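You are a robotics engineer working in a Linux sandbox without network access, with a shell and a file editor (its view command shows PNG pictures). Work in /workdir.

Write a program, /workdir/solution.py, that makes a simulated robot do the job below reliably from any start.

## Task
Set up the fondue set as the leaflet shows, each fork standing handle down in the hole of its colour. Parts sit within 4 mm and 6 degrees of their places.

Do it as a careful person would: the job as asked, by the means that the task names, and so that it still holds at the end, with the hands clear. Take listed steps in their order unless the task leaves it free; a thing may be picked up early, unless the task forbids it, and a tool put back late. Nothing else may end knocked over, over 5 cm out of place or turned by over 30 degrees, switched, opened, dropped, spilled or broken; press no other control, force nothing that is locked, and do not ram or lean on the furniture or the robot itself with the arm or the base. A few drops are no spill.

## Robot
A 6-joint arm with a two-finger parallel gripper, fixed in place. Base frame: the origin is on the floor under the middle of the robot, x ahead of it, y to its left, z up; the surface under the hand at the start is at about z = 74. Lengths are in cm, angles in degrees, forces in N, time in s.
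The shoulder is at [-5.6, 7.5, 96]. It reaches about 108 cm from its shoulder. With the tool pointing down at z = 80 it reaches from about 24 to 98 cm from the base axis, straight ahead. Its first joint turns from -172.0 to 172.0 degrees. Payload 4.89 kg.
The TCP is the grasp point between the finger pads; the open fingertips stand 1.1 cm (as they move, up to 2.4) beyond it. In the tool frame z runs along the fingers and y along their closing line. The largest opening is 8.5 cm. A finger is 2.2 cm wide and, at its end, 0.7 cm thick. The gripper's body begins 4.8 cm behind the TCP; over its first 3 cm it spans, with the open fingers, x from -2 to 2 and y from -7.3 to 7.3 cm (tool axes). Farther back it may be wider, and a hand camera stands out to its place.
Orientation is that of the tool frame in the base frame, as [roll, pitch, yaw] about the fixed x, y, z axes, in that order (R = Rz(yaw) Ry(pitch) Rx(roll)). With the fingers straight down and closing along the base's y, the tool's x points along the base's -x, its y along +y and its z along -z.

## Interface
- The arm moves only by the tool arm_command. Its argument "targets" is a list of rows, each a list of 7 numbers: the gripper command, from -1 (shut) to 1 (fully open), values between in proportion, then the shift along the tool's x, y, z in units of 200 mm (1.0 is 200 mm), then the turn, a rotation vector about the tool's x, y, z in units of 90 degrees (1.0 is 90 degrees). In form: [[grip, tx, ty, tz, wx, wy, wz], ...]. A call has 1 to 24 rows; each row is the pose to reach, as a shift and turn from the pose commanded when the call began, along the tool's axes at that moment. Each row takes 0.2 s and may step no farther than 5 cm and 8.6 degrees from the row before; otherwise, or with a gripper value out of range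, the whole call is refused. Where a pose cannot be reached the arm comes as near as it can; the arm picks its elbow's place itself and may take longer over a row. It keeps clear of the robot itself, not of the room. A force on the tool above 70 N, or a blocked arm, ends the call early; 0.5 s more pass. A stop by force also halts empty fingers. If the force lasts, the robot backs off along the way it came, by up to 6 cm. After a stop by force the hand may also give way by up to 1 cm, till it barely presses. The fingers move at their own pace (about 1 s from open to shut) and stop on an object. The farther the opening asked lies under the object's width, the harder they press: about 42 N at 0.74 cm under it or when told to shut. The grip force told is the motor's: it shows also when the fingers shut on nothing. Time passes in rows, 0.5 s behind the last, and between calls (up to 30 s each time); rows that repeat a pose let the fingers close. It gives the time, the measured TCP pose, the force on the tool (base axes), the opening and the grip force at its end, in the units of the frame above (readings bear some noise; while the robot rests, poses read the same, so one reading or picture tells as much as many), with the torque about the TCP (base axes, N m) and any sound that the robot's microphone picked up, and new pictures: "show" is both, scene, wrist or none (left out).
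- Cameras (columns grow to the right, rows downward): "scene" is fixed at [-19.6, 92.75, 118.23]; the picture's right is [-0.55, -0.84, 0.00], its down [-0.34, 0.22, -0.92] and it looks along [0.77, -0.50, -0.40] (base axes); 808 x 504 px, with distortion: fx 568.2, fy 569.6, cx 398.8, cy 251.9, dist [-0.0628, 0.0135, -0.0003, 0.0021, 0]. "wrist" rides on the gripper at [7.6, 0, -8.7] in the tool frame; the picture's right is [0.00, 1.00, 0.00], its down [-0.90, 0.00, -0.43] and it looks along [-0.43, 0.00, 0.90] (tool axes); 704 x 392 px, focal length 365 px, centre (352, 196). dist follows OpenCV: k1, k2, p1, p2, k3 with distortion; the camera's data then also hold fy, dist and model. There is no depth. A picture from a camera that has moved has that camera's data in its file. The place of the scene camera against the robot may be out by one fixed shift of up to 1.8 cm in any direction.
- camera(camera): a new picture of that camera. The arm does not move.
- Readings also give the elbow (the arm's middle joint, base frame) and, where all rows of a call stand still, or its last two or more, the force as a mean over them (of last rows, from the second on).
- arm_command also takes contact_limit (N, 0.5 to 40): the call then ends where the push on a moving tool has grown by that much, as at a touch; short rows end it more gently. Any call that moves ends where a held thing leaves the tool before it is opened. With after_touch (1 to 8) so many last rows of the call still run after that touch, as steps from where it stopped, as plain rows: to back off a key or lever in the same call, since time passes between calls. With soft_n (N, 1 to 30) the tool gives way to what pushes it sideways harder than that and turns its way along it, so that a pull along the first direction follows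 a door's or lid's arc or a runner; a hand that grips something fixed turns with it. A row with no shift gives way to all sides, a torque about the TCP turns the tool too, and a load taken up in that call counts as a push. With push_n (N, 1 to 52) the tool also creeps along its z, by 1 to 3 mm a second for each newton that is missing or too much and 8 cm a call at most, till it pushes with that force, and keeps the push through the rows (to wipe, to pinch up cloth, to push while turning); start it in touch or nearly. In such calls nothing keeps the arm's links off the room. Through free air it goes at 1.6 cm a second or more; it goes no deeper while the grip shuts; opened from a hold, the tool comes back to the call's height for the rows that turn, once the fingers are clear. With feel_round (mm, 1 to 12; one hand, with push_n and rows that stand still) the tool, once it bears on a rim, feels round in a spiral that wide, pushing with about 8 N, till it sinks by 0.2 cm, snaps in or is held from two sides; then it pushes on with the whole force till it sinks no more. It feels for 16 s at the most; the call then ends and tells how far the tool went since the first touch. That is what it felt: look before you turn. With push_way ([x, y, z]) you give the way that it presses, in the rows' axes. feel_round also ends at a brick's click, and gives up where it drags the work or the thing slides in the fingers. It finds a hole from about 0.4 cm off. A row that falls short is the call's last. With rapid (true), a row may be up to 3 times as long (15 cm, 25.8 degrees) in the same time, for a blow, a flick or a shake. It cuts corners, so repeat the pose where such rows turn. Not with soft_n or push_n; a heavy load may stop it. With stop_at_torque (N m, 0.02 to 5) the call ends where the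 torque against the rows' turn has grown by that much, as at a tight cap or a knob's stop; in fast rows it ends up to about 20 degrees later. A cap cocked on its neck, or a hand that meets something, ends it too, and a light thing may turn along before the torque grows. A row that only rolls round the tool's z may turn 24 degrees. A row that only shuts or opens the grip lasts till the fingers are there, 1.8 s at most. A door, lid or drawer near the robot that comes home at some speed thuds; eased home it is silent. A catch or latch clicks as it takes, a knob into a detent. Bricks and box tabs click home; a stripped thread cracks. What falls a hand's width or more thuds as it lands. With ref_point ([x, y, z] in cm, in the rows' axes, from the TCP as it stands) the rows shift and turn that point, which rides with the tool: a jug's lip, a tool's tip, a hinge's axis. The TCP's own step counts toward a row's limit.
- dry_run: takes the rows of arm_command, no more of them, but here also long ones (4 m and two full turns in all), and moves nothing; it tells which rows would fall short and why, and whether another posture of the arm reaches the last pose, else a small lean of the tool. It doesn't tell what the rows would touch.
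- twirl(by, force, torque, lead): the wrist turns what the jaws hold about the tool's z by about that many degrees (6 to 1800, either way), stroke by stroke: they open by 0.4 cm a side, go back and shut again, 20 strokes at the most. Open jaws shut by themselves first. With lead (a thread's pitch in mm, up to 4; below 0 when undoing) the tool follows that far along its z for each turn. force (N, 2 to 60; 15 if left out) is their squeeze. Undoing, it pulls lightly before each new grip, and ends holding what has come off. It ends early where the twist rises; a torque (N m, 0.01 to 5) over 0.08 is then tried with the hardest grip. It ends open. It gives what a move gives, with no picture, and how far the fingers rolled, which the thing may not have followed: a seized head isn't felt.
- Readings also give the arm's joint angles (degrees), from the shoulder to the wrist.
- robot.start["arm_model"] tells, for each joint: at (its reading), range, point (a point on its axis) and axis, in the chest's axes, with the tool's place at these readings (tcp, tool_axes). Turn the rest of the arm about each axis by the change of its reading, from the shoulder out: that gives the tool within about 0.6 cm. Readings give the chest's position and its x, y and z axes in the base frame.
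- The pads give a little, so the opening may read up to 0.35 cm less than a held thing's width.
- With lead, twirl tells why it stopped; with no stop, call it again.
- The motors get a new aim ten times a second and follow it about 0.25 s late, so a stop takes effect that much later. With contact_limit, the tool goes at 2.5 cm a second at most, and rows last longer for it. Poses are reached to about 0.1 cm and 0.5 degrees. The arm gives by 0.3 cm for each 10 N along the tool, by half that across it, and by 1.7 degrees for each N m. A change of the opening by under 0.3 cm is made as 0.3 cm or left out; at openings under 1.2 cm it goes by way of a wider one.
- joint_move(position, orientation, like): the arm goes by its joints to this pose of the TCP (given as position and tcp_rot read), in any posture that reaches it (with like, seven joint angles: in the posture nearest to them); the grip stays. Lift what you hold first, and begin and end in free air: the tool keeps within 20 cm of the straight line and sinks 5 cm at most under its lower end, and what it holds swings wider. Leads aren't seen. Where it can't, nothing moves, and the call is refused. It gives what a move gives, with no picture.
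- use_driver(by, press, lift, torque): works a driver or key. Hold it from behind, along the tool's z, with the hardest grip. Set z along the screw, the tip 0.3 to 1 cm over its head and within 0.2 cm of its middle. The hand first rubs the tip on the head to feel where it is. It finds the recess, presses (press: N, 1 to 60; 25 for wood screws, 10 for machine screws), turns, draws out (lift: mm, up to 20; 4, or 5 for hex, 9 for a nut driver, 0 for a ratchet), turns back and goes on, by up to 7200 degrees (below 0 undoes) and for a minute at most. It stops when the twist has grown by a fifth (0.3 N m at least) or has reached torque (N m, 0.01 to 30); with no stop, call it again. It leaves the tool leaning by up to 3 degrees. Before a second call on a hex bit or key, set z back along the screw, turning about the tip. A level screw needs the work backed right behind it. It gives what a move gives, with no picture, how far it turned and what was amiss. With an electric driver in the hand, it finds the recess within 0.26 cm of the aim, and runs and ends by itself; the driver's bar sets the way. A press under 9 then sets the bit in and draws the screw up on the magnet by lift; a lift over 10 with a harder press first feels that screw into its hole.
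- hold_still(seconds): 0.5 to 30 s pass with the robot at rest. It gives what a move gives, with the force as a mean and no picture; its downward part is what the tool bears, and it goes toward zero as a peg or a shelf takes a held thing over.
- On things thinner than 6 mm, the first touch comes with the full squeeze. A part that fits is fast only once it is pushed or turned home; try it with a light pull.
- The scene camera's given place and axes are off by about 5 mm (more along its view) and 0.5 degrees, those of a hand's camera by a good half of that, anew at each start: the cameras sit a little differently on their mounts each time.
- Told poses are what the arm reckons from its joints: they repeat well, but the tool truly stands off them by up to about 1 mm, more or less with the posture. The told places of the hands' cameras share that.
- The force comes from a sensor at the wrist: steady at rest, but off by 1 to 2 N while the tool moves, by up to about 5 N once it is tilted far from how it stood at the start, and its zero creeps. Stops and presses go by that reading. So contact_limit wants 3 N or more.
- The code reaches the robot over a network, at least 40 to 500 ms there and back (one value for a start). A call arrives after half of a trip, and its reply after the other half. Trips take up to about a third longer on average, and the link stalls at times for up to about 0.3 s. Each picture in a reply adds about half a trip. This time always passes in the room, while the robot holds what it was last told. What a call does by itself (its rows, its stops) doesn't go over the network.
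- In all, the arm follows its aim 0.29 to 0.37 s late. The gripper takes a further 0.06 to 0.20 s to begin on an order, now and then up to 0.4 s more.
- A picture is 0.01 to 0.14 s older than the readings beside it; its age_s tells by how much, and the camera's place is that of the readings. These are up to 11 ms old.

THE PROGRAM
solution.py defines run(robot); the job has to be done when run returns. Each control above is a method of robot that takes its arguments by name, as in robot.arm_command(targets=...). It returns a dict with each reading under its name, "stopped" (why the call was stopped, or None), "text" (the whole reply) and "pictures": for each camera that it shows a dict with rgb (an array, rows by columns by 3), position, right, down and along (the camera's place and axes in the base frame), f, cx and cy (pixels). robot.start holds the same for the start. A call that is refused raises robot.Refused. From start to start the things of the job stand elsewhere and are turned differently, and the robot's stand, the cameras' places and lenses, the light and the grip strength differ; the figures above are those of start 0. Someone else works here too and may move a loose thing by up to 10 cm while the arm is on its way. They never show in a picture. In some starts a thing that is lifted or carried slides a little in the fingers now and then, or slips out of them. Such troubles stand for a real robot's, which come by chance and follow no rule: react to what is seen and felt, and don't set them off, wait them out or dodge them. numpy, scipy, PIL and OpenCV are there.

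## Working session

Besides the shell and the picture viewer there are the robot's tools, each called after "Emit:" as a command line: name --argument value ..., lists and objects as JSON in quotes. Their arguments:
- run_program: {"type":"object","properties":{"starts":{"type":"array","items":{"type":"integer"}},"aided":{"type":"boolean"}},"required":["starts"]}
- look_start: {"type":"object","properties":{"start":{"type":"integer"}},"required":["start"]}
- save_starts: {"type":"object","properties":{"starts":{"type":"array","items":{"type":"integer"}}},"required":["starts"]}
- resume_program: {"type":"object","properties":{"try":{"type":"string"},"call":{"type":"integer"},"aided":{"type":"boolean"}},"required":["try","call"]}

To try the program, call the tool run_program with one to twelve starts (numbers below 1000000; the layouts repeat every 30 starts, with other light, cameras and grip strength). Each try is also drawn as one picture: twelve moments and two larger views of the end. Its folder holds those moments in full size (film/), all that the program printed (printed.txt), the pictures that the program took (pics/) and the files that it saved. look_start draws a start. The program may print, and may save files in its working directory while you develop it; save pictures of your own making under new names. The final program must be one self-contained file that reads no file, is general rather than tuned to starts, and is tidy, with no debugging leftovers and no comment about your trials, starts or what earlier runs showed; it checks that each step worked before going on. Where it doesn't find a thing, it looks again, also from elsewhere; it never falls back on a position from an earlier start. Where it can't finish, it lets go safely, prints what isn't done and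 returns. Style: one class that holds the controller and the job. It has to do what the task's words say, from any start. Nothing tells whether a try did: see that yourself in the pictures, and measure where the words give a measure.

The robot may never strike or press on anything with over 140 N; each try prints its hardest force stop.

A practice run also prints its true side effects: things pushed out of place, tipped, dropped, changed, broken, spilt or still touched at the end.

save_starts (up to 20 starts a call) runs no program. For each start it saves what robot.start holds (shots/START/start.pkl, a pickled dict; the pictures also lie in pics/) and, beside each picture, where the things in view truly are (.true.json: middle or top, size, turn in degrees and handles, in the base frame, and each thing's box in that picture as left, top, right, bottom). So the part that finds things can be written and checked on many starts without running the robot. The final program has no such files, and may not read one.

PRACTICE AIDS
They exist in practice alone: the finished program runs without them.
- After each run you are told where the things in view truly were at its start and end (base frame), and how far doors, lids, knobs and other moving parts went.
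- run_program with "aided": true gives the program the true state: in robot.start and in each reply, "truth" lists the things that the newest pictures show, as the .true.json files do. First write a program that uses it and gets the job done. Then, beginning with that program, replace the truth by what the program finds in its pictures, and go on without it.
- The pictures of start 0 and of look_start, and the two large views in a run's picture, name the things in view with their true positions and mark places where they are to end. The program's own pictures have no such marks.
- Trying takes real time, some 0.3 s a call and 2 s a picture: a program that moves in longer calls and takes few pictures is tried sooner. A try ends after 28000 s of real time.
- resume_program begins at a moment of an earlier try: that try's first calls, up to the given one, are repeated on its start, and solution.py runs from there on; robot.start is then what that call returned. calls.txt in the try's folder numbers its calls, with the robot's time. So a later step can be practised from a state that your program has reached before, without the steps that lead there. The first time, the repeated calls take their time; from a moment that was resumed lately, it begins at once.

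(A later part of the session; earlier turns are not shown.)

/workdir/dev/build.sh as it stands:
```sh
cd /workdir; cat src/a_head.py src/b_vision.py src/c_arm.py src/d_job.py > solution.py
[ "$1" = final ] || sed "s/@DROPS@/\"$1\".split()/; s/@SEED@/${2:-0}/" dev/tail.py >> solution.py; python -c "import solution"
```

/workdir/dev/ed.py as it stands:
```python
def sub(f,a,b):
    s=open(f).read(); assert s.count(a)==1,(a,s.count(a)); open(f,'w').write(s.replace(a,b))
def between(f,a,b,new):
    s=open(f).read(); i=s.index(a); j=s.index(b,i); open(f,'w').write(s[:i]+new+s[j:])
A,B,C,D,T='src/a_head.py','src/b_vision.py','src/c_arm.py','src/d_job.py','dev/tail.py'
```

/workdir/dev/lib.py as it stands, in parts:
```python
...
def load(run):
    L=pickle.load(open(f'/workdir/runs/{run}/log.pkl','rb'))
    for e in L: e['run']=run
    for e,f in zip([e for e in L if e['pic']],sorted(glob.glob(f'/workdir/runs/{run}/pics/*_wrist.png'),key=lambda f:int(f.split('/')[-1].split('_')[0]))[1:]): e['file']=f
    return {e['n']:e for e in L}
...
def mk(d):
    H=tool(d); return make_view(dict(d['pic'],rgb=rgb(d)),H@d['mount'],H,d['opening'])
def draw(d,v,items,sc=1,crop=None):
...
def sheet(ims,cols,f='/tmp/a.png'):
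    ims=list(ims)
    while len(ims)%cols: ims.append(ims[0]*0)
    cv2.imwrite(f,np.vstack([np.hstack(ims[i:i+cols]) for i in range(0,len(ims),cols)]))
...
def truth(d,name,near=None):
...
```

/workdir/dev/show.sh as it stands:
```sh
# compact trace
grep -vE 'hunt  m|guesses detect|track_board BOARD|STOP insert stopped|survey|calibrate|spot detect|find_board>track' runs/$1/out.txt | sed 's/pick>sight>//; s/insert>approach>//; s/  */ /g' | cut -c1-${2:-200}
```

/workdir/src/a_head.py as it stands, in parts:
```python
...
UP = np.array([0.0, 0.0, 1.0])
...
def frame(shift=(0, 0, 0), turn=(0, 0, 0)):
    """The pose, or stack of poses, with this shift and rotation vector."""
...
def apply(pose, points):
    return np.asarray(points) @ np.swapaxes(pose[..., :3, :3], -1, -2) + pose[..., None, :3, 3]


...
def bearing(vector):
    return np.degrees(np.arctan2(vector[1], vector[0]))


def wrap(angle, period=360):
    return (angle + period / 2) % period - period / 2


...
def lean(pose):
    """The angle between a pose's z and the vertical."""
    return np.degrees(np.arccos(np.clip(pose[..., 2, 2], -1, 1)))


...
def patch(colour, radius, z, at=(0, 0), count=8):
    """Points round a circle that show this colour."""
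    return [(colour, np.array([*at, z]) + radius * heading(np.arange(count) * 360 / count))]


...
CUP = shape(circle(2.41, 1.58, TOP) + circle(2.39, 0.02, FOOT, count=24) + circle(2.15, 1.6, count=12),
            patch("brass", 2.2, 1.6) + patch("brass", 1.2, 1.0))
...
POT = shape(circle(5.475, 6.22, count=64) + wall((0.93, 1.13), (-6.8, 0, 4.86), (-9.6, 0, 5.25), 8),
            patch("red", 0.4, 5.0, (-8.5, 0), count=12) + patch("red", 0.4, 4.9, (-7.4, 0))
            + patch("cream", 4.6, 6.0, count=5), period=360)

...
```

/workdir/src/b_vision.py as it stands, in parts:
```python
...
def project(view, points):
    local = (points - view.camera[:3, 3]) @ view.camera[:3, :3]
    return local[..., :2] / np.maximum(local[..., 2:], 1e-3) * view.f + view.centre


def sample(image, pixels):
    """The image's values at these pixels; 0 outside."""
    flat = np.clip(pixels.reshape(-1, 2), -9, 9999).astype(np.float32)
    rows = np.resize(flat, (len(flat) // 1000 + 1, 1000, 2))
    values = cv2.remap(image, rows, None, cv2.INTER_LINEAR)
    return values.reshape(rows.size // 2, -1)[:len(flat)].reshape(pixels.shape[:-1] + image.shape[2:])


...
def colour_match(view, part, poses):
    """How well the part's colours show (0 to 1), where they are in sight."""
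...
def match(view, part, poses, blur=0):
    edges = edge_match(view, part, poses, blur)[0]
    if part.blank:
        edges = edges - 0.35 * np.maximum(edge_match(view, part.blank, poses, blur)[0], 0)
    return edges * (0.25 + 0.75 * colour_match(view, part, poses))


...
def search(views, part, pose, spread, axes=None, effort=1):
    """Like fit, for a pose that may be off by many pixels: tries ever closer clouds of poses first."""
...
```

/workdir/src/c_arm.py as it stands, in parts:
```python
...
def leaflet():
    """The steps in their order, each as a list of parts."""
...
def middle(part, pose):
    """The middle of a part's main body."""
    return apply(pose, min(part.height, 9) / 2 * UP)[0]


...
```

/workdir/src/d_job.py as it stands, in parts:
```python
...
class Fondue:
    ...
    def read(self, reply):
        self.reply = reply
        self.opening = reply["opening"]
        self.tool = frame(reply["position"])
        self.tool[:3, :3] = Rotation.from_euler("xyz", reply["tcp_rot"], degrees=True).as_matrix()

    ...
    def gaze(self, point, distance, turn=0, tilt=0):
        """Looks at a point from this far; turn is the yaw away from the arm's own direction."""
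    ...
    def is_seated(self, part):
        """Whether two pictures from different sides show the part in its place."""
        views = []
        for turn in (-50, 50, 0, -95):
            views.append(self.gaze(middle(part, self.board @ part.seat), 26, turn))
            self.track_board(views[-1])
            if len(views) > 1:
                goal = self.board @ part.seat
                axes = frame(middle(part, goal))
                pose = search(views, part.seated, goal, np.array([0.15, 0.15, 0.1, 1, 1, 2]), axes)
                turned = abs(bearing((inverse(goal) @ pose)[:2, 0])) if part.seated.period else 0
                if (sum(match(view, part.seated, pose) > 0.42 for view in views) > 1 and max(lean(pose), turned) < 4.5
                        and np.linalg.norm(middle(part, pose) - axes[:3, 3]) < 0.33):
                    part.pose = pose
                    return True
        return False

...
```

View /tmp/a.png

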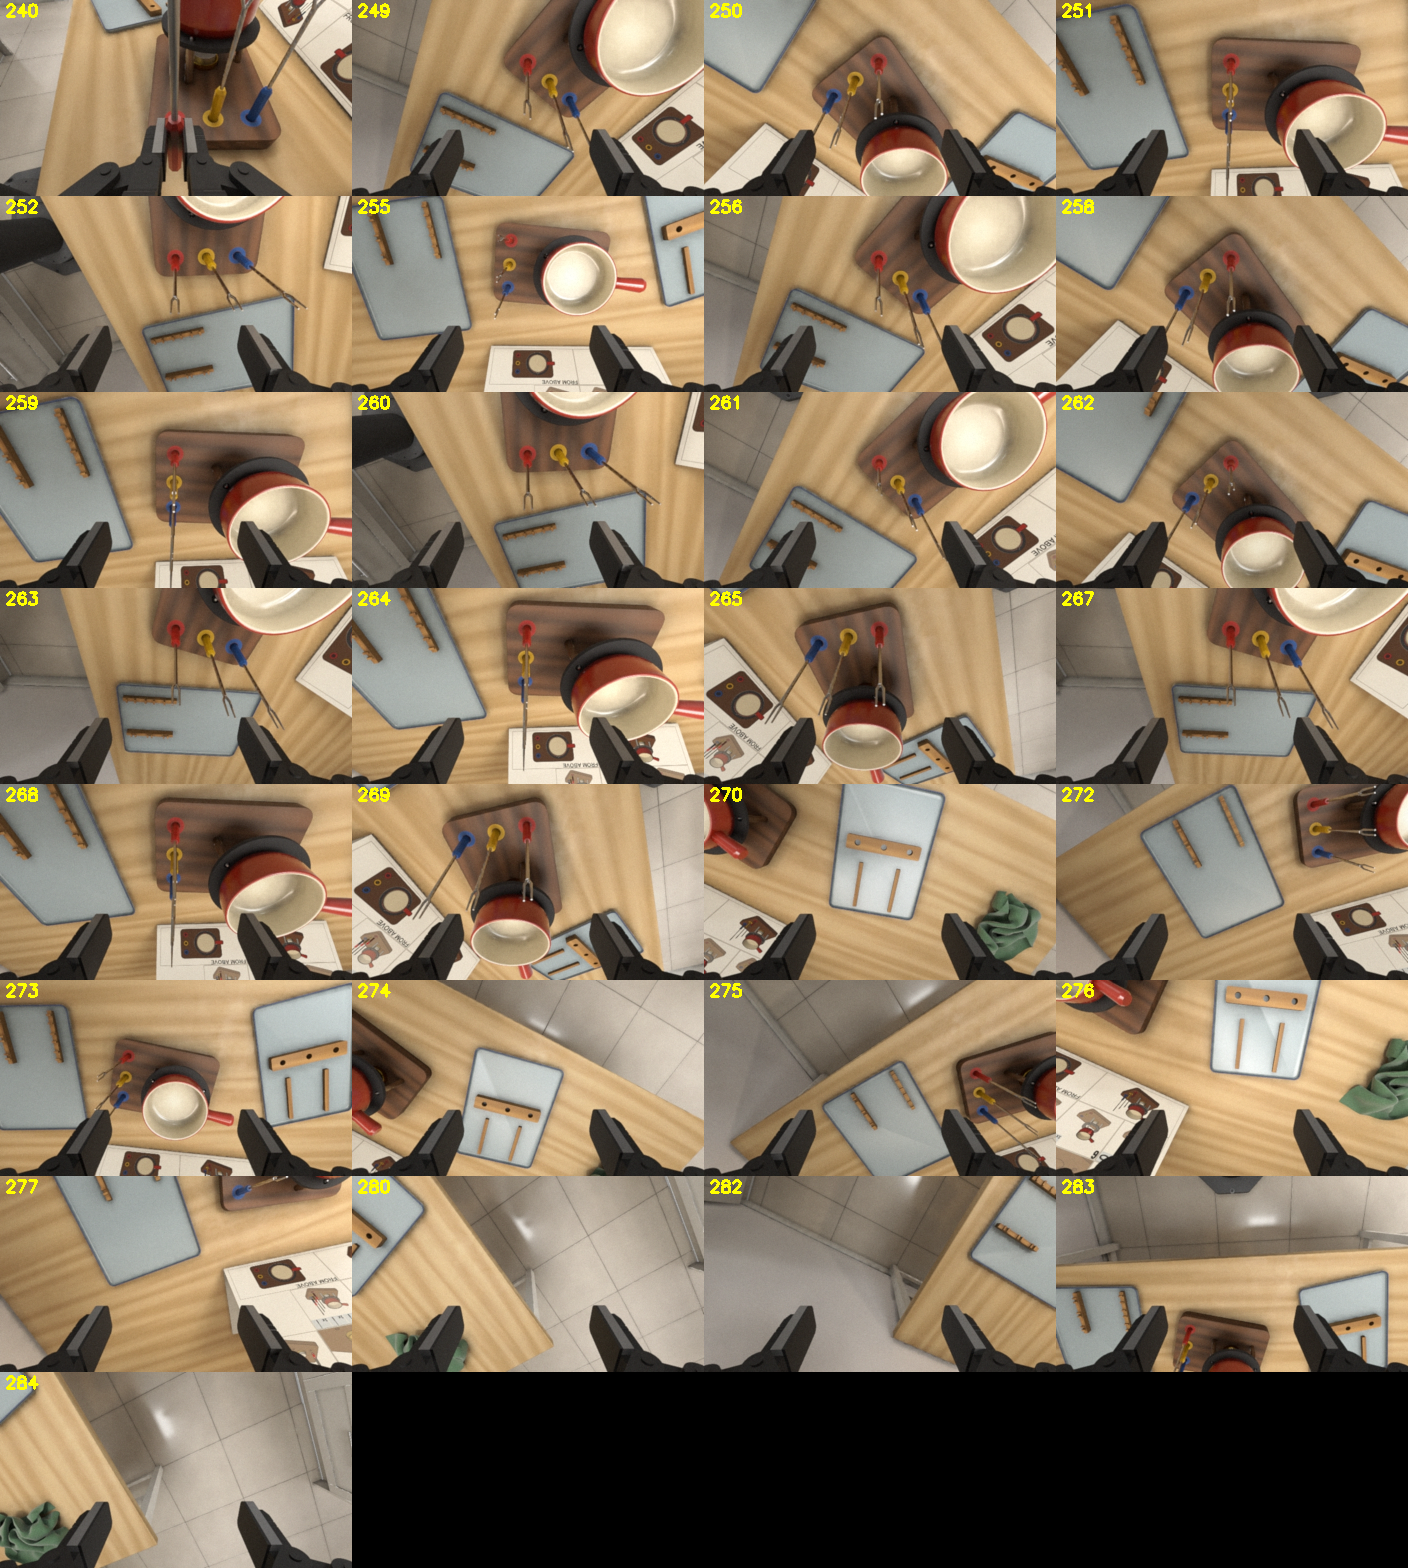

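Emit:
run_program --starts '[105,101]' --aided true

```text
start 105: the program ran to its end; ended at 509 s after 185 calls; force stops 0; side effects: none; picture: runs/020_start105/film.png
truly, at the start (base frame, cm): fondue board middle [53.6, 44.3, 75.4], turned -60.0 degrees; stand leg middle [21.4, 68.5, 79.4], turned -34.0 degrees; stand leg middle [26.4, 65.1, 79.4], turned -34.0 degrees; stand leg middle [31.4, 61.8, 79.4], turned -34.0 degrees; candle cup middle [17.8, 61.3, 75.2], turned -34.0 degrees; tea light middle [26.1, 55.7, 75.2], turned -34.0 degrees; pot ring middle [32.0, 73.4, 75.7], turned -34.0 degrees; fondue pot middle [79.0, 23.5, 77.6], turned -47.0 degrees; red fondue fork middle [67.4, 13.2, 76.0], turned 134.0 degrees; yellow fondue fork middle [70.4, 15.9, 76.0], turned 134.0 degrees; blue fondue fork middle [64.5, 10.5, 76.0], turned 134.0 degrees; burner tray middle [27.5, 66.8, 75.0], turned -34.0 degrees
truly, at the end (base frame, cm): fondue board middle [53.6, 44.3, 75.4], turned -60.0 degrees; stand leg middle [52.2, 41.1, 79.6], turned -79.0 degrees; stand leg middle [57.1, 49.8, 79.6], turned -94.0 degrees; stand leg middle [47.1, 49.8, 79.6], turned -109.0 degrees; candle cup middle [52.1, 46.9, 77.0], turned -79.0 degrees; tea light middle [52.0, 46.9, 77.9], turned -64.0 degrees; pot ring middle [52.1, 47.0, 83.8], turned -60.0 degrees; fondue pot middle [51.0, 49.1, 86.6], turned -60.0 degrees; red fondue fork middle [67.4, 13.2, 76.0], turned 132.0 degrees; yellow fondue fork middle [70.4, 15.9, 76.0], turned 132.0 degrees; blue fondue fork middle [64.5, 10.5, 76.0], turned 132.0 degrees; fondue set leaflet middle [74.6, 67.2, 87.3], turned -55.0 degrees
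pot: it does not sit in its place
pot: it does not sit in its place
Not done: pot, blue fork, yellow fork, red fork

start 101: the program ran to its end; ended at 575 s after 210 calls; force stops 0; side effects: none; picture: runs/020_start101/film.png
truly, at the start (base frame, cm): fondue board middle [57.5, 52.2, 75.4], turned -55.0 degrees; stand leg middle [27.5, 75.9, 79.4], turned -46.0 degrees; stand leg middle [31.7, 71.6, 79.4], turned -46.0 degrees; stand leg middle [35.9, 67.3, 79.4], turned -46.0 degrees; candle cup middle [22.5, 69.6, 75.2], turned -46.0 degrees; tea light middle [29.4, 62.4, 75.2], turned -46.0 degrees; pot ring middle [38.9, 78.6, 75.7], turned -46.0 degrees; fondue pot middle [82.0, 34.8, 77.6], turned -30.0 degrees; red fondue fork middle [74.0, 21.5, 76.0], turned 152.0 degrees; yellow fondue fork middle [76.0, 25.0, 76.0], turned 152.0 degrees; blue fondue fork middle [72.0, 18.0, 76.0], turned 152.0 degrees; burner tray middle [33.2, 73.0, 75.0], turned -46.0 degrees
truly, at the end (base frame, cm): fondue board middle [57.5, 52.2, 75.4], turned -55.0 degrees; stand leg middle [56.3, 48.8, 79.6], turned -71.0 degrees; stand leg middle [50.5, 57.0, 79.6], turned -116.0 degrees; candle cup middle [55.7, 54.6, 77.0], turned -88.0 degrees; tea light middle [55.7, 54.6, 77.9], turned -71.0 degrees; pot ring middle [55.7, 54.7, 83.8], turned -55.0 degrees; fondue pot middle [54.4, 56.5, 86.6], turned -54.0 degrees; red fondue fork middle [58.6, 42.1, 84.2], turned 125.0 degrees; yellow fondue fork middle [62.6, 44.9, 84.2], turned 124.0 degrees; blue fondue fork middle [66.7, 47.9, 84.2], turned 125.0 degrees; pot tray middle [78.4, 28.7, 75.1], turned -30.0 degrees; fondue set leaflet middle [79.2, 72.8, 87.3], turned -41.0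 degrees
The fondue set is set up.
```

```bash
cd /workdir && sh dev/show.sh 020_start105 230 | awk '/^== pot/{p=1} p' | head -40; grep "^CAL" runs/020_start105/out.txt; echo; grep -h "is_seated  *m" runs/018*/out.txt runs/020*/out.txt | sed 's/  */ /g' | awk '{print}' | cut -c1-170 | tail -42
```

```text
== pot t 352.7 # 133
 #134 grip hand [41. -0. 0.] in part [ 5.4 -0. 6.4] rel 0
 #135 pick m [0.94 0.65] e 0.87 65 d [ 0.09 0.17 -0.03] [-0.4 -0.9 0.8] err [ 0.09 -0.05 -0.23] lean 1.0/0 yaw -47.8/-47.0
 #142 gauge m [0.62] e 0.62 31 d [-0.02 0.01 -0.03] [-0.2 -0.4 0.5] err [-0.03 -0.02 -0.1 ] lean 0.5/1 yaw -59.5/-59.0
 #142 gauge m [0.62] e 0.62 31 d [-0.03 0.02 0.02] [-0.4 0.5 0.1] err [-0.01 -0.01 -0.08] lean 0.5/1 yaw -59.9/-59.0
 #145 insert>is_down>gauge m [0.64] e 0.64 31 d [-0. 0.01 0.03] [ 0. -0.7 -0. ] err [ 0.03 0.01 -0.05] lean 0.8/0 yaw -60.0/-60.0
 #145 insert>is_down>gauge m [0.65] e 0.65 32 d [-0.02 0. 0.1 ] [-0.2 -0.5 0. ] err [ 0. -0.01 -0.02] lean 0.6/0 yaw -59.9/-60.0
 #145 release in board [-0.02 0.07 -0.05] lean 0.8 tool [29.8 -0. 0.4] turn 90 F [-0.5, -0.4, -1.5]
 #149 is_seated m [0.77 0.75] e 0.86 69 d [-0.03 -0.09 -0.04] [0.7 0. 5. ] err [-0.14 -0.14 -0.02] lean 0.7/0 yaw -55.3/-60.0
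 #150 is_seated m [0.78 0.75 0.79] e 0.87 69 d [-0.02 -0.06 -0.02] [-0. -0.2 4.6] err [-0.15 -0.14 -0.04] lean 0.2/0 yaw -55.5/-60.0
 #151 is_seated m [0.76 0.75 0.77 0.83] e 0.89 67 d [-0.06 0.02 -0.01] [ 0.2 -0.1 4.7] err [-0.14 -0.13 -0.05] lean 0.3/0 yaw -55.3/-60.0
SETBACK pot #151 it does not sit in its place
== pot t 408.5 # 153
 LIES [(array([-2.4, -0. , 9.8]), 0)]
 #156 is_seated m [0.75 0.75] e 0.86 69 d [-0.01 -0.06 -0.01] [0.8 0.3 4.9] err [-0.14 -0.12 -0. ] lean 0.8/0 yaw -55.3/-60.0
 #157 is_seated m [0.75 0.75 0.79] e 0.86 69 d [-0.04 -0.05 -0. ] [0.3 0.2 4.7] err [-0.14 -0.14 -0.01] lean 0.3/0 yaw -55.4/-60.0
 #158 is_seated m [0.75 0.75 0.78 0.8 ] e 0.88 67 d [-0.03 0.02 -0.02] [ 0.5 -0.3 4.8] err [-0.12 -0.11 -0.05] lean 0.6/0 yaw -55.3/-60.0
HUNT #163 [52.31 46.78 86.12] 0.83 [0.93 0.87 0.63] err [ 0.04 -0.03 -0.13] lean 1.5/0 yaw -59.6/-60.0 lean 2 to 168 11s
 #163 grip hand [30. 1. -1.] in part [ 5.4 -0. 6.4] rel 0
 #164 pick m [0.92 0.82 0.67 0.66] e 0.93 69 d [-0.03 -0.01 0.05] [ 0.6 1. -0.1] err [ 0.01 -0.04 -0.04] lean 0.6/0 yaw -59.7/-60.0
 #170 gauge m [0.63] e 0.63 32 d [-0.01 0.01 -0.05] [-0.4 0.6 0.3] err [ 0.02 0.02 -0.08] lean 0.7/1 yaw -59.7/-59.0
 #170 gauge m [0.58] e 0.58 32 d [ 0.16 0.01 -0.35] [0. 0.8 0. ] err [ 0.18 0.13 -0.32] lean 0.7/1 yaw -60.0/-59.0
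 #176 insert>is_down>gauge m [0.64] e 0.64 32 d [-0.02 0. 0.04] [-0.2 -0.7 0.5] err [-0.09 -0. -0.05] lean 0.9/0 yaw -59.8/-60.0
 #176 insert>is_down>gauge m [0.64] e 0.64 32 d [-0.06 0. 0.06] [-0.2 -0.8 0.1] err [-0.07 0. -0.04] lean 1.0/0 yaw -60.2/-60.0
 #176 release in board [ 0.01 0.05 -0.02] lean 0.9 tool [29.4 1.1 0.4] turn 89 F [-0.9, 0.1, -2.3]
 #180 is_seated m [0.77 0.76] e 0.86 69 d [-0.02 -0.07 0.05] [0.1 0.4 4.9] err [-0.21 -0.18 0.01] lean 0.3/0 yaw -55.5/-60.0
 #181 is_seated m [0.76 0.75 0.79] e 0.87 69 d [-0.04 -0.01 0.01] [-0.1 0.2 4.6] err [-0.22 -0.19 0.01] lean 0.2/0 yaw -55.5/-60.0
 #182 is_seated m [0.74 0.74 0.77 0.79] e 0.88 67 d [-0.06 0.02 -0.03] [ 0.4 -0. 5.1] err [-0.2 -0.16 -0.03] lean 0.3/0 yaw -55.2/-60.0
SETBACK pot #182 it does not sit in its place
END t 509.3 calls 185 cpu 50.209768111
CAL [52.13 46.9  76.79] -59.92001431053584 [ 7.83  0.03 -8.67] [(array([52.1, 46.9, 75.4]), -60.0)]

 #148 is_seated m [0.9 0.69 0.82 0.93] e 0.96 73 d [ 0.03 -0.02 -0.04] [-0. 0.4 0.4] err [ 0.01 -0.03 -0.01] lean 0.3/0 yaw -48.7/-49.0
 #172 is_seated m [0.5 0.58] e 0.58 33 d [ 0. -0.04 0.02] [0. 0. 0.] err [-0.03 -0.01 0.02] lean 0.1/0 yaw -48.9/131.0
 #193 is_seated m [0.51 0.53] e 0.53 31 d [-0.02 -0.08 0.04] [-0.3 -0.7 -0. ] err [-0.05 0.02 0.07] lean 0.8/0 yaw -48.9/131.0
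 #216 is_seated m [0.45 0.55] e 0.55 32 d [ 0.05 -0.06 0.11] [0. 0.1 0. ] err [-0. 0.04 0.15] lean 0.0/0 yaw -48.9/131.0
 #40 is_seated m [0.94 0.77] e 0.94 51 d [-0.05 -0.02 0.06] [ 0.7 -0.8 -0.2] err [0. 0.04 0.06] lean 1.1/0 yaw -65.0/-76.0
 #58 is_seated m [0.92 0.87] e 0.87 36 d [-0.08 -0.02 -0.1 ] [ 1.1 -0.7 -0.3] err [ 0.09 0.1 -0.02] lean 1.3/0 yaw -65.2/-71.0
 #75 is_seated m [0.71 0.82] e 0.82 34 d [-0.04 0.02 -0.04] [-0. -0. 0.] err [ 0.04 0.05 -0.05] lean 0.1/0 yaw -64.8/-101.0
 #93 is_seated m [0.68 0.81] e 0.81 34 d [-0.01 0.01 -0.01] [0.1 0.1 0. ] err [ 0.05 0.1 -0. ] lean 0.1/0 yaw -65.0/-101.0
 #110 is_seated m [0.64 0.81] e 0.81 33 d [ 0. -0. 0.] [ 0. 0.1 -0. ] err [0.05 0.03 0.01] lean 0.1/0 yaw -64.9/-71.0
 #132 is_seated m [0.76 0.78] e 0.78 106 d [ 0.08 -0.02 -0.02] [-0.4 -0.2 -0.2] err [-0.02 0.14 -0.01] lean 0.5/0 yaw -65.1/-65.0
 #154 is_seated m [0.85 0.72] e 0.96 77 d [-0.07 -0.05 -0.03] [ 0.3 -0. 0.1] err [-0. 0.12 -0.02] lean 0.3/0 yaw -64.9/-65.0
 #173 is_seated m [0.47 0.49] e 0.49 28 d [-0.03 -0.03 0.01] [0.5 0.1 0. ] err [0.1 0.03 0.04] lean 0.5/0 yaw -64.9/116.0
 #193 is_seated m [0.43 0.49] e 0.49 28 d [ 0.03 -0.04 0.04] [-0.2 0.3 -0. ] err [0.07 0.04 0.09] lean 0.3/0 yaw -64.9/115.0
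 #211 is_seated m [0.44 0.49] e 0.49 28 d [0.06 0.07 0.06] [ 0.3 -0. -0. ] err [0.03 0.04 0.1 ] lean 0.3/0 yaw -64.9/115.0
 #30 is_seated m [0.95 0.66] e 0.93 51 d [-0.04 -0.03 0.08] [ 0.7 -1.7 -1.7] err [ 0.07 -0. 0.1 ] lean 1.9/0 yaw -56.8/-88.0
 #51 is_seated m [0.93 0.86] e 0.86 35 d [-0.06 -0. 0.05] [ 1.7 -0.5 0.6] err [0.02 0.04 0.11] lean 1.8/0 yaw -54.4/-71.0
 #70 is_seated m [0.75 0.81] e 0.81 33 d [-0.02 0.03 0.05] [0.1 0.2 0. ] err [0.01 0.07 0.07] lean 0.2/0 yaw -55.1/-116.0
 #92 is_seated m [0.78 0.81] e 0.81 33 d [ 0. 0.02 -0. ] [ 0.3 0.2 -0. ] err [0.02 0.05 0.07] lean 0.3/0 yaw -55.2/-101.0
 #111 is_seated m [0.68 0.78] e 0.78 32 d [-0.01 -0.01 -0.06] [ 0.1 0. -0. ] err [0.03 0.04 0. ] lean 0.1/0 yaw -55.2/-71.0
 #126 is_seated m [0.76 0.85] e 0.85 115 d [-0.04 0.04 -0.05] [-0.3 0. 0.1] err [ 0.03 0.01 -0. ] lean 0.3/0 yaw -55.1/-55.0
 #142 is_seated m [0.76 0.77] e 0.85 68 d [-0. -0.07 -0.01] [0.1 0.4 5.4] err [-0.16 -0.04 0.07] lean 0.3/0 yaw -50.1/-54.0
 #143 is_seated m [0.77 0.78 0.82] e 0.88 70 d [ 0.01 -0.08 0.02] [-0.2 0.4 4.9] err [-0.17 -0.05 0.07] lean 0.4/0 yaw -50.2/-54.0
 #144 is_seated m [0.84 0.69 0.79 0.93] e 0.95 73 d [-0.08 -0.06 0.01] [0. 0.2 0.8] err [-0.01 0.07 0.05] lean 0.2/0 yaw -54.5/-54.0
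 #162 is_seated m [0.48 0.57] e 0.57 33 d [0.05 0.05 0.05] [0.5 0.2 0. ] err [ 0.02 -0.02 0.13] lean 0.5/0 yaw -55.2/125.0
 #185 is_seated m [0.51 0.49] e 0.49 29 d [ 0.06 -0.04 0.07] [-0. -0.4 -0. ] err [0.01 0.04 0.15] lean 0.4/0 yaw -55.2/124.0
 #209 is_seated m [0.48 0.52] e 0.52 30 d [0.05 0.02 0.05] [0.4 0.3 0. ] err [-0.04 -0.04 0.16] lean 0.5/0 yaw -55.2/125.0
 #29 is_seated m [0.87 0.69] e 0.83 45 d [ 0.06 -0.12 -0.31] [ 2.1 0.8 -0.3] err [ 0.08 -0.11 -0.37] lean 2.2/0 yaw -60.1/-79.0
 #30 is_seated m [0.86 0.64 0.68] e 0.95 51 d [-0.03 0.02 0.1 ] [ 2.6 -1.5 0.3] err [-0.01 0.03 0.05] lean 3.0/0 yaw -59.6/-79.0
 #50 is_seated m [0.96 0.86] e 0.86 35 d [-0.07 -0.01 -0.11] [ 0.9 -1.6 -0.3] err [ 0.05 0. -0.08] lean 1.9/0 yaw -60.1/-64.0
 #72 is_seated m [0.71 0.82] e 0.82 34 d [-0.02 0.03 -0.06] [ 0.1 0.2 -0.1] err [-0.02 0.03 -0.07] lean 0.2/0 yaw -60.1/-109.0
 #92 is_seated m [0.74 0.8 ] e 0.80 33 d [ 0.01 -0.04 -0.05] [ 0.2 -0.1 0. ] err [ 0.04 -0.03 -0.02] lean 0.2/0 yaw -59.9/-94.0
 #113 is_seated m [0.67 0.81] e 0.81 33 d [ 0.02 0.03 -0.04] [-0.1 0.3 0. ] err [-0.08 0.01 -0.02] lean 0.3/0 yaw -59.9/-79.0
 #133 is_seated m [0.71 0.78] e 0.78 105 d [ 0.01 -0.01 -0.07] [-0.4 0.1 0.3] err [ 0.03 0. -0.09] lean 0.4/0 yaw -59.6/-60.0
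 #149 is_seated m [0.77 0.75] e 0.86 69 d [-0.03 -0.09 -0.04] [0.7 0. 5. ] err [-0.14 -0.14 -0.02] lean 0.7/0 yaw -55.3/-60.0
 #150 is_seated m [0.78 0.75 0.79] e 0.87 69 d [-0.02 -0.06 -0.02] [-0. -0.2 4.6] err [-0.15 -0.14 -0.04] lean 0.2/0 yaw -55.5/-60.0
 #151 is_seated m [0.76 0.75 0.77 0.83] e 0.89 67 d [-0.06 0.02 -0.01] [ 0.2 -0.1 4.7] err [-0.14 -0.13 -0.05] lean 0.3/0 yaw -55.3/-60.0
 #156 is_seated m [0.75 0.75] e 0.86 69 d [-0.01 -0.06 -0.01] [0.8 0.3 4.9] err [-0.14 -0.12 -0. ] lean 0.8/0 yaw -55.3/-60.0
 #157 is_seated m [0.75 0.75 0.79] e 0.86 69 d [-0.04 -0.05 -0. ] [0.3 0.2 4.7] err [-0.14 -0.14 -0.01] lean 0.3/0 yaw -55.4/-60.0
 #158 is_seated m [0.75 0.75 0.78 0.8 ] e 0.88 67 d [-0.03 0.02 -0.02] [ 0.5 -0.3 4.8] err [-0.12 -0.11 -0.05] lean 0.6/0 yaw -55.3/-60.0
 #180 is_seated m [0.77 0.76] e 0.86 69 d [-0.02 -0.07 0.05] [0.1 0.4 4.9] err [-0.21 -0.18 0.01] lean 0.3/0 yaw -55.5/-60.0
 #181 is_seated m [0.76 0.75 0.79] e 0.87 69 d [-0.04 -0.01 0.01] [-0.1 0.2 4.6] err [-0.22 -0.19 0.01] lean 0.2/0 yaw -55.5/-60.0
 #182 is_seated m [0.74 0.74 0.77 0.79] e 0.88 67 d [-0.06 0.02 -0.03] [ 0.4 -0. 5.1] err [-0.2 -0.16 -0.03] lean 0.3/0 yaw -55.2/-60.0
```

```bash
cd /workdir && python - <<'E'
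exec(open('/workdir/dev/lib.py').read())
P={p.name:p for p in sum(leaflet(),[])}
L=load('020_start105'); ims=[]
p=P['pot']
for n in (148,149,150,151):
    d=L[n]; v=mk(d); pose=d['board']@p.seat
    c=project(v,apply(pose,(-7.5,0,5))[0])
    print([ '%.2f'%match(v,POT,pose@frame(turn=a*UP)) for a in range(-8,9)])
    ims.append(draw(d,v,[(POT,pose,(0,255,0)),(POT,pose@frame(turn=5*UP),(255,128,0))],3,(*c,70)))
L=load('020_start101')
for n,nm in ((161,'blue fork'),(162,'blue fork'),(208,'red fork'),(209,'red fork')):
    d=L[n]; v=mk(d); p=P[nm]; pose=d['board']@p.seat
    c=project(v,apply(pose,(0,0,9))[0])
    ims.append(draw(d,v,[(p.seated,pose,(0,255,0))],5,(*c,42)))
sheet(ims,4)
E
```

```text
['0.54', '0.56', '0.59', '0.62', '0.72', '0.80', '0.72', '0.80', '0.82', '0.89', '0.82', '0.77', '0.84', '0.74', '0.65', '0.59', '0.50']
['0.48', '0.51', '0.59', '0.63', '0.63', '0.60', '0.59', '0.54', '0.67', '0.65', '0.60', '0.61', '0.62', '0.72', '0.66', '0.61', '0.54']
['0.46', '0.50', '0.60', '0.59', '0.53', '0.60', '0.62', '0.66', '0.73', '0.72', '0.75', '0.74', '0.76', '0.78', '0.67', '0.59', '0.55']
['0.54', '0.57', '0.63', '0.66', '0.74', '0.80', '0.82', '0.82', '0.89', '0.85', '0.87', '0.85', '0.85', '0.84', '0.72', '0.70', '0.61']
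```

View /tmp/a.png

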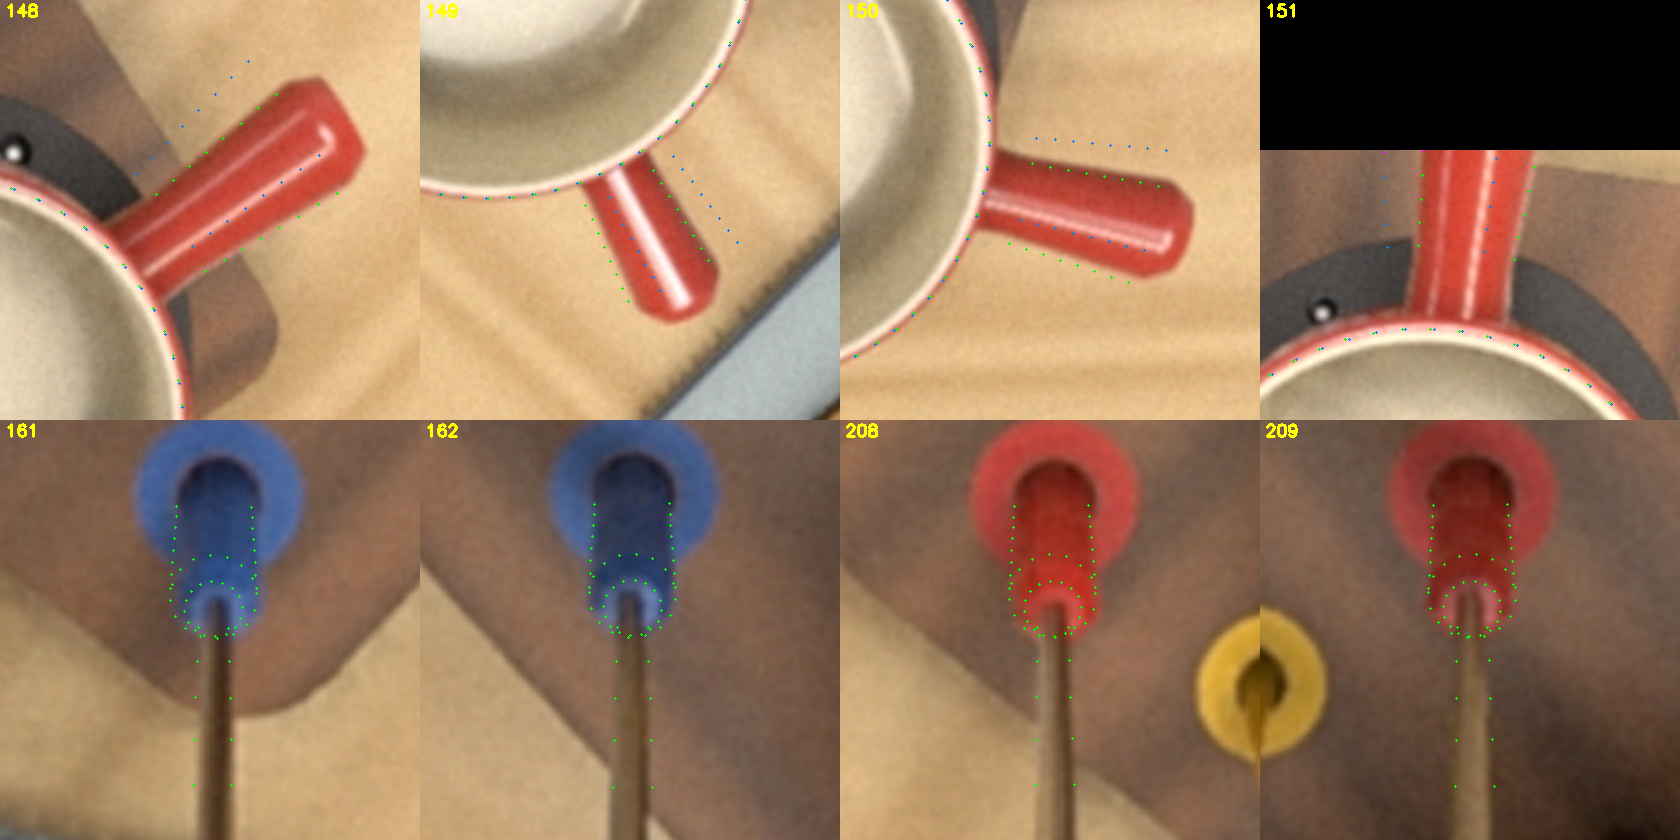

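```bash
cd /workdir && python - <<'E'
exec(open('dev/ed.py').read())
sub(A,"""            patch("red", 0.4, 5.0, (-8.5, 0), count=12) + patch("red", 0.4, 4.9, (-7.4, 0))
            + patch("cream", 4.6, 6.0, count=5), period=360)""","""            patch("red", 0.4, 5.0, (-8.5, 0)) + patch("cream", 4.6, 6.0, count=5)
            + [("red", np.linspace((-7.4, 0.7 * side, 4.95), (-9.7, 0.85 * side, 5.25), 7)) for side in (-1, 1)],
            period=360)""")
E
python - <<'E'
exec(open('/workdir/dev/lib.py').read())
import os
P={p.name:p for p in sum(leaflet(),[])}; p=P['pot']
for r in sorted(glob.glob('runs/01[1-8]*')+glob.glob('runs/020*')):
    r=os.path.basename(r); L=load(r)
    ds=[d for d in L.values() if d['cur']=='pot' and d['where'].startswith('is_seated') and 'file' in d][:2]
    if len(ds)<2: continue
    vs=[mk(d) for d in ds]; goal=ds[-1]['board']@p.seat; axes=frame(middle(p,goal))
    pose=search(vs,p.seated,goal,np.array([0.15,0.15,0.1,1,1,2]),axes)
    t=truth(ds[-1],'pot')
    print(r,np.array([match(v,POT,pose) for v in vs]),np.array([colour_match(v,POT,pose) for v in vs]),'yaw err %.1f'%wrap(bearing(pose[:2,0])-bearing(t[:2,0])),'lean %.1f'%lean(pose),(pose-t)[:3,3])
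E
```

```text
012_start8 [0.93 0.9 ] [0.98 0.89] yaw err 0.0 lean 0.3 [ 0.06 -0.04 -0.06]
015_start2 [0.94 0.85] [0.96 0.83] yaw err 0.6 lean 0.3 [-0.01  0.08 -0.04]
016_start18 [0.95 0.89] [0.98 0.89] yaw err -0.1 lean 0.5 [ 0.04  0.02 -0.02]
016_start19 [0.52 0.07] [0.77 0.18] yaw err 5.3 lean 0.7 [-1.01  0.76 -0.06]
017_start21 [0.93 0.86] [0.93 0.83] yaw err -0.0 lean 0.5 [-0.04 -0.14  0.06]
017_start22 [0.65 0.13] [0.79 0.3 ] yaw err 3.4 lean 2.0 [-0.76  0.5   0.25]
018_start25 [0.95 0.88] [0.97 0.86] yaw err 0.3 lean 0.7 [-0.04 -0.05 -0.06]
018_start26 [0.94 0.85] [0.96 0.83] yaw err 0.4 lean 0.4 [-0.08  0.05 -0.05]
018_start27 [0.94 0.88] [0.95 0.86] yaw err 0.2 lean 0.2 [-0.04 -0.01 -0.04]
018_start28 [0.96 0.86] [0.97 0.84] yaw err 0.3 lean 0.4 [-0.01 -0.03 -0.  ]
018_start29 [0.94 0.86] [0.96 0.86] yaw err 0.1 lean 0.3 [ 0.01  0.13 -0.03]
020_start101 [0.92 0.85] [0.93 0.84] yaw err -0.5 lean 0.3 [-0.04  0.07  0.05]
020_start105 [0.91 0.85] [0.94 0.84] yaw err 0.3 lean 0.6 [ 0.04 -0.01 -0.05]
```

```bash
cd /workdir && python - <<'E'
exec(open('/workdir/dev/lib.py').read())
import os
P={p.name:p for p in sum(leaflet(),[])}; p=P['candle cup']; ims=[]
for r in sorted(glob.glob('runs/018*')+glob.glob('runs/020*')):
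    r=os.path.basename(r); L=load(r)
    ds=[d for d in L.values() if d['cur']=='candle cup' and d['where'].startswith('is_seated') and 'file' in d][:2]
    for d in ds:
        v=mk(d); goal=d['board']@p.seat; c=project(v,middle(p,goal))
        ims.append(draw(d,v,[],2,(*c,50)))
        px=project(v,apply(goal,np.concatenate([q for _,q in CUP.colours]))); lab=sample(v.lab,px)
        ch=np.hypot(lab[:,1],lab[:,2])
        print(r,d['n'],'%.2f'%colour_match(v,CUP,goal),'L',lab[:,0].round(),'pur',(ch/(lab[:,0]+16)).round(2),'hue',np.median(np.degrees(np.arctan2(lab[:,2],lab[:,1]))).round())
sheet(ims,6)
E
```

```text
018_start25 45 0.90 L [59. 53. 42. 23. 29. 30. 41. 52. 65. 69. 71. 71. 67. 62. 58. 60.] pur [0.6  0.67 0.71 0.69 0.72 0.75 0.68 0.63 0.75 0.75 0.74 0.74 0.74 0.75 0.75 0.76] hue 79.0
018_start25 46 0.51 L [81. 73. 45. 32. 26. 32. 74. 79. 86. 87. 89. 90. 90. 91. 91. 89.] pur [0.53 0.52 0.52 0.78 0.69 0.52 0.26 0.52 0.5  0.48 0.43 0.35 0.26 0.2  0.28 0.44] hue 95.0
018_start26 48 0.98 L [67. 73. 63. 55. 58. 50. 56. 58. 85. 90. 93. 92. 88. 82. 78. 80.] pur [0.64 0.57 0.57 0.63 0.71 0.79 0.73 0.72 0.67 0.58 0.55 0.57 0.62 0.71 0.74 0.73] hue 83.0
018_start26 49 0.48 L [ 70.  85.  91.  90.  80.  55.  56.  69.  98.  99.  99. 100.  99.  99. 100.  99.] pur [0.48 0.28 0.18 0.19 0.21 0.37 0.17 0.25 0.11 0.12 0.08 0.03 0.   0.   0.   0.08] hue 93.0
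018_start27 27 1.00 L [61. 69. 68. 56. 53. 43. 39. 44. 77. 81. 82. 81. 78. 72. 70. 71.] pur [0.66 0.59 0.6  0.6  0.75 0.82 0.82 0.75 0.68 0.62 0.6  0.62 0.67 0.73 0.74 0.74] hue 83.0
018_start27 28 0.25 L [62. 76. 76. 75. 58. 43. 51. 54. 85. 85. 86. 87. 87. 87. 87. 86.] pur [0.59 0.45 0.38 0.39 0.38 0.41 0.54 0.62 0.46 0.42 0.38 0.34 0.29 0.27 0.33 0.42] hue 99.0
018_start28 29 1.00 L [63. 53. 42. 36. 51. 56. 62. 63. 77. 81. 84. 84. 80. 75. 71. 72.] pur [0.67 0.71 0.77 0.79 0.74 0.72 0.69 0.67 0.72 0.66 0.63 0.64 0.68 0.74 0.75 0.75] hue 82.0
018_start28 30 0.37 L [67. 68. 64. 64. 69. 70. 77. 76. 93. 93. 94. 94. 94. 94. 95. 94.] pur [0.58 0.49 0.42 0.45 0.31 0.22 0.24 0.48 0.38 0.38 0.32 0.24 0.18 0.16 0.17 0.31] hue 108.0
018_start29 39 1.00 L [54. 71. 78. 74. 62. 47. 39. 38. 75. 82. 86. 86. 83. 76. 70. 72.] pur [0.71 0.64 0.6  0.61 0.69 0.81 0.82 0.83 0.73 0.72 0.67 0.68 0.71 0.74 0.74 0.72] hue 83.0
018_start29 40 0.72 L [73. 68. 64. 63. 69. 69. 77. 79. 98. 98. 98. 98. 98. 99. 98. 98.] pur [0.6  0.56 0.51 0.5  0.41 0.28 0.24 0.43 0.43 0.42 0.39 0.34 0.25 0.18 0.19 0.32] hue 103.0
020_start101 29 0.98 L [75. 85. 86. 77. 59. 59. 49. 53. 84. 91. 93. 93. 89. 84. 80. 80.] pur [0.66 0.55 0.52 0.59 0.73 0.8  0.82 0.76 0.7  0.63 0.59 0.6  0.65 0.71 0.73 0.73] hue 86.0
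020_start101 30 0.64 L [76. 88. 92. 88. 76. 55. 60. 75. 98. 98. 99. 99. 98. 99. 99. 99.] pur [0.5  0.36 0.29 0.26 0.24 0.37 0.18 0.38 0.29 0.28 0.25 0.19 0.14 0.11 0.13 0.2 ] hue 103.0
020_start105 28 0.92 L [71. 77. 70. 57. 65. 58. 58. 63. 83. 89. 91. 92. 89. 84. 80. 80.] pur [0.63 0.51 0.52 0.61 0.64 0.79 0.77 0.72 0.65 0.56 0.51 0.5  0.56 0.66 0.7  0.7 ] hue 86.0
020_start105 29 0.58 L [76. 77. 75. 72. 74. 70. 74. 77. 97. 97. 97. 97. 97. 97. 98. 97.] pur [0.5  0.36 0.35 0.31 0.28 0.21 0.19 0.5  0.28 0.25 0.22 0.2  0.16 0.14 0.15 0.23] hue 102.0
```

View /tmp/a.png

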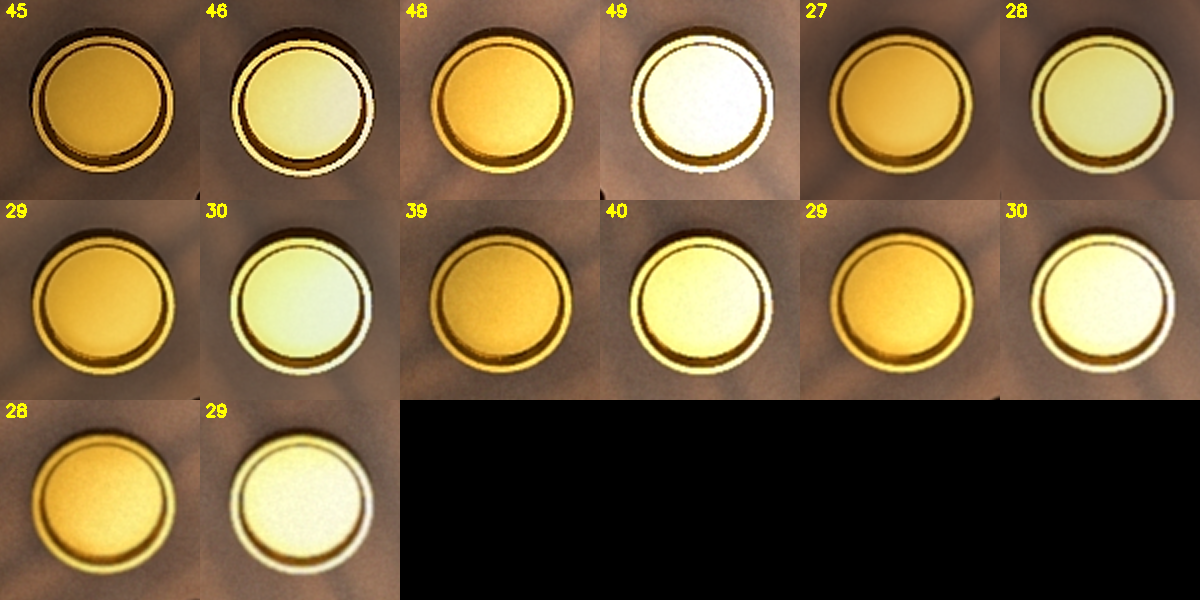

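```bash
cd /workdir && python - <<'E'
exec(open('dev/ed.py').read())
sub(D,"""        for turn in (-50, 50, 0, -95):
            views.append(self.gaze(middle(part, self.board @ part.seat), 26, turn))""","""        for turn in (-25, 65, 20, -70):
            views.append(self.gaze(middle(part, self.board @ part.seat), 24 + part.radius, turn, 20))""")
E
sh dev/build.sh
```

```text
(no output)
```

Emit:
run_program --starts '[105,29,27]' --aided true

```text
start 105: the program ran to its end; ended at 584 s after 211 calls; force stops 0; side effects: none; picture: runs/021_start105/film.png
truly, at the start (base frame, cm): fondue board middle [53.6, 44.3, 75.4], turned -60.0 degrees; stand leg middle [21.4, 68.5, 79.4], turned -34.0 degrees; stand leg middle [26.4, 65.1, 79.4], turned -34.0 degrees; stand leg middle [31.4, 61.8, 79.4], turned -34.0 degrees; candle cup middle [17.8, 61.3, 75.2], turned -34.0 degrees; tea light middle [26.1, 55.7, 75.2], turned -34.0 degrees; pot ring middle [32.0, 73.4, 75.7], turned -34.0 degrees; fondue pot middle [79.0, 23.5, 77.6], turned -47.0 degrees; red fondue fork middle [67.4, 13.2, 76.0], turned 134.0 degrees; yellow fondue fork middle [70.4, 15.9, 76.0], turned 134.0 degrees; blue fondue fork middle [64.5, 10.5, 76.0], turned 134.0 degrees; burner tray middle [27.5, 66.8, 75.0], turned -34.0 degrees
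truly, at the end (base frame, cm): fondue board middle [53.6, 44.3, 75.4], turned -60.0 degrees; stand leg middle [52.2, 41.1, 79.6], turned -64.0 degrees; stand leg middle [57.2, 49.8, 79.6], turned -109.0 degrees; stand leg middle [47.1, 49.8, 79.6], turned -124.0 degrees; candle cup middle [52.1, 46.8, 77.0], turned -79.0 degrees; tea light middle [52.1, 46.9, 77.9], turned -64.0 degrees; pot ring middle [52.1, 46.9, 83.8], turned -60.0 degrees; fondue pot middle [51.1, 49.0, 86.6], turned -60.0 degrees; red fondue fork middle [53.7, 34.2, 84.2], turned 120.0 degrees; yellow fondue fork middle [58.1, 36.7, 84.2], turned 120.0 degrees; blue fondue fork middle [62.4, 39.1, 84.2], turned 120.0 degrees; pot tray middle [73.8, 18.8, 75.1], turned -47.0 degrees; fondue set leaflet middle [74.6, 67.2, 87.3], turned -55.0 degrees
The fondue set is set up.

start 29: the program ran to its end; ended at 611 s after 207 calls; force stops 0; side effects: none; picture: runs/021_start29/film.png
truly, at the start (base frame, cm): fondue board middle [48.7, 40.3, 75.4], turned -65.0 degrees; stand leg middle [18.4, 63.0, 79.4], turned -36.0 degrees; stand leg middle [23.2, 59.5, 79.4], turned -36.0 degrees; stand leg middle [28.1, 56.0, 79.4], turned -36.0 degrees; candle cup middle [14.5, 55.9, 75.2], turned -36.0 degrees; tea light middle [22.6, 50.1, 75.2], turned -36.0 degrees; pot ring middle [29.1, 67.6, 75.7], turned -36.0 degrees; fondue pot middle [74.6, 23.1, 77.6], turned -43.0 degrees; red fondue fork middle [63.8, 11.9, 76.0], turned 139.0 degrees; yellow fondue fork middle [66.6, 14.9, 76.0], turned 139.0 degrees; blue fondue fork middle [61.1, 9.0, 76.0], turned 139.0 degrees; pot tray middle [69.8, 18.0, 75.1], turned -43.0 degrees; fondue set leaflet middle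 [69.3, 63.9, 87.3], turned -42.0 degrees
truly, at the end (base frame, cm): fondue board middle [48.7, 40.3, 75.4], turned -65.0 degrees; stand leg middle [46.9, 37.2, 79.6], turned -71.0 degrees; stand leg middle [52.6, 45.4, 79.6], turned -101.0 degrees; stand leg middle [42.6, 46.3, 79.6], turned -115.0 degrees; candle cup middle [47.4, 43.0, 77.0], turned -86.0 degrees; tea light middle [47.3, 42.9, 77.9], turned -71.0 degrees; pot ring middle [47.4, 43.0, 83.8], turned -65.0 degrees; fondue pot middle [46.5, 45.2, 86.6], turned -64.0 degrees; red fondue fork middle [48.0, 30.1, 84.2], turned 115.0 degrees; yellow fondue fork middle [52.5, 32.2, 84.2], turned 115.0 degrees; blue fondue fork middle [57.0, 34.5, 84.2], turned 115.0 degrees; pot tray middle [69.8, 18.0, 75.1], turned -43.0 degrees
The fondue set is set up.

start 27: the program ran to its end; ended at 589 s after 203 calls; force stops 0; side effects: none; picture: runs/021_start27/film.png
truly, at the start (base frame, cm): fondue board middle [46.6, 51.4, 75.4], turned -40.0 degrees; stand leg middle [14.9, 76.1, 79.4], turned -54.0 degrees; stand leg middle [18.5, 71.3, 79.4], turned -54.0 degrees; stand leg middle [22.0, 66.4, 79.4], turned -54.0 degrees; candle cup middle [9.1, 70.6, 75.2], turned -54.0 degrees; tea light middle [15.0, 62.5, 75.2], turned -54.0 degrees; pot ring middle [26.6, 77.2, 75.7], turned -54.0 degrees; fondue pot middle [69.2, 34.0, 77.6], turned -43.0 degrees; red fondue fork middle [58.4, 22.8, 76.0], turned 139.0 degrees; yellow fondue fork middle [61.2, 25.8, 76.0], turned 139.0 degrees; blue fondue fork middle [55.7, 19.9, 76.0], turned 139.0 degrees; burner tray middle [20.1, 72.4, 75.0], turned -54.0 degrees
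truly, at the end (base frame, cm): fondue board middle [46.6, 51.4, 75.4], turned -40.0 degrees; stand leg middle [46.2, 47.9, 79.6], turned -79.0 degrees; stand leg middle [48.0, 57.8, 79.6], turned -79.0 degrees; stand leg middle [38.5, 54.4, 79.6], turned -79.0 degrees; candle cup middle [44.2, 53.4, 77.0], turned -95.0 degrees; tea light middle [44.2, 53.2, 77.9], turned -79.0 degrees; pot ring middle [44.3, 53.3, 83.8], turned -40.0 degrees; fondue pot middle [42.5, 54.8, 86.6], turned -40.0 degrees; red fondue fork middle [50.1, 41.9, 84.2], turned 140.0 degrees; yellow fondue fork middle [53.3, 45.7, 84.2], turned 139.0 degrees; blue fondue fork middle [56.5, 49.5, 84.2], turned 140.0 degrees; pot tray middle [64.4, 28.9, 75.1], turned -43.0 degrees; fondue set leaflet middle [66.7, 72.4, 87.3], turned -31.0 degrees
The fondue set is set up.
```

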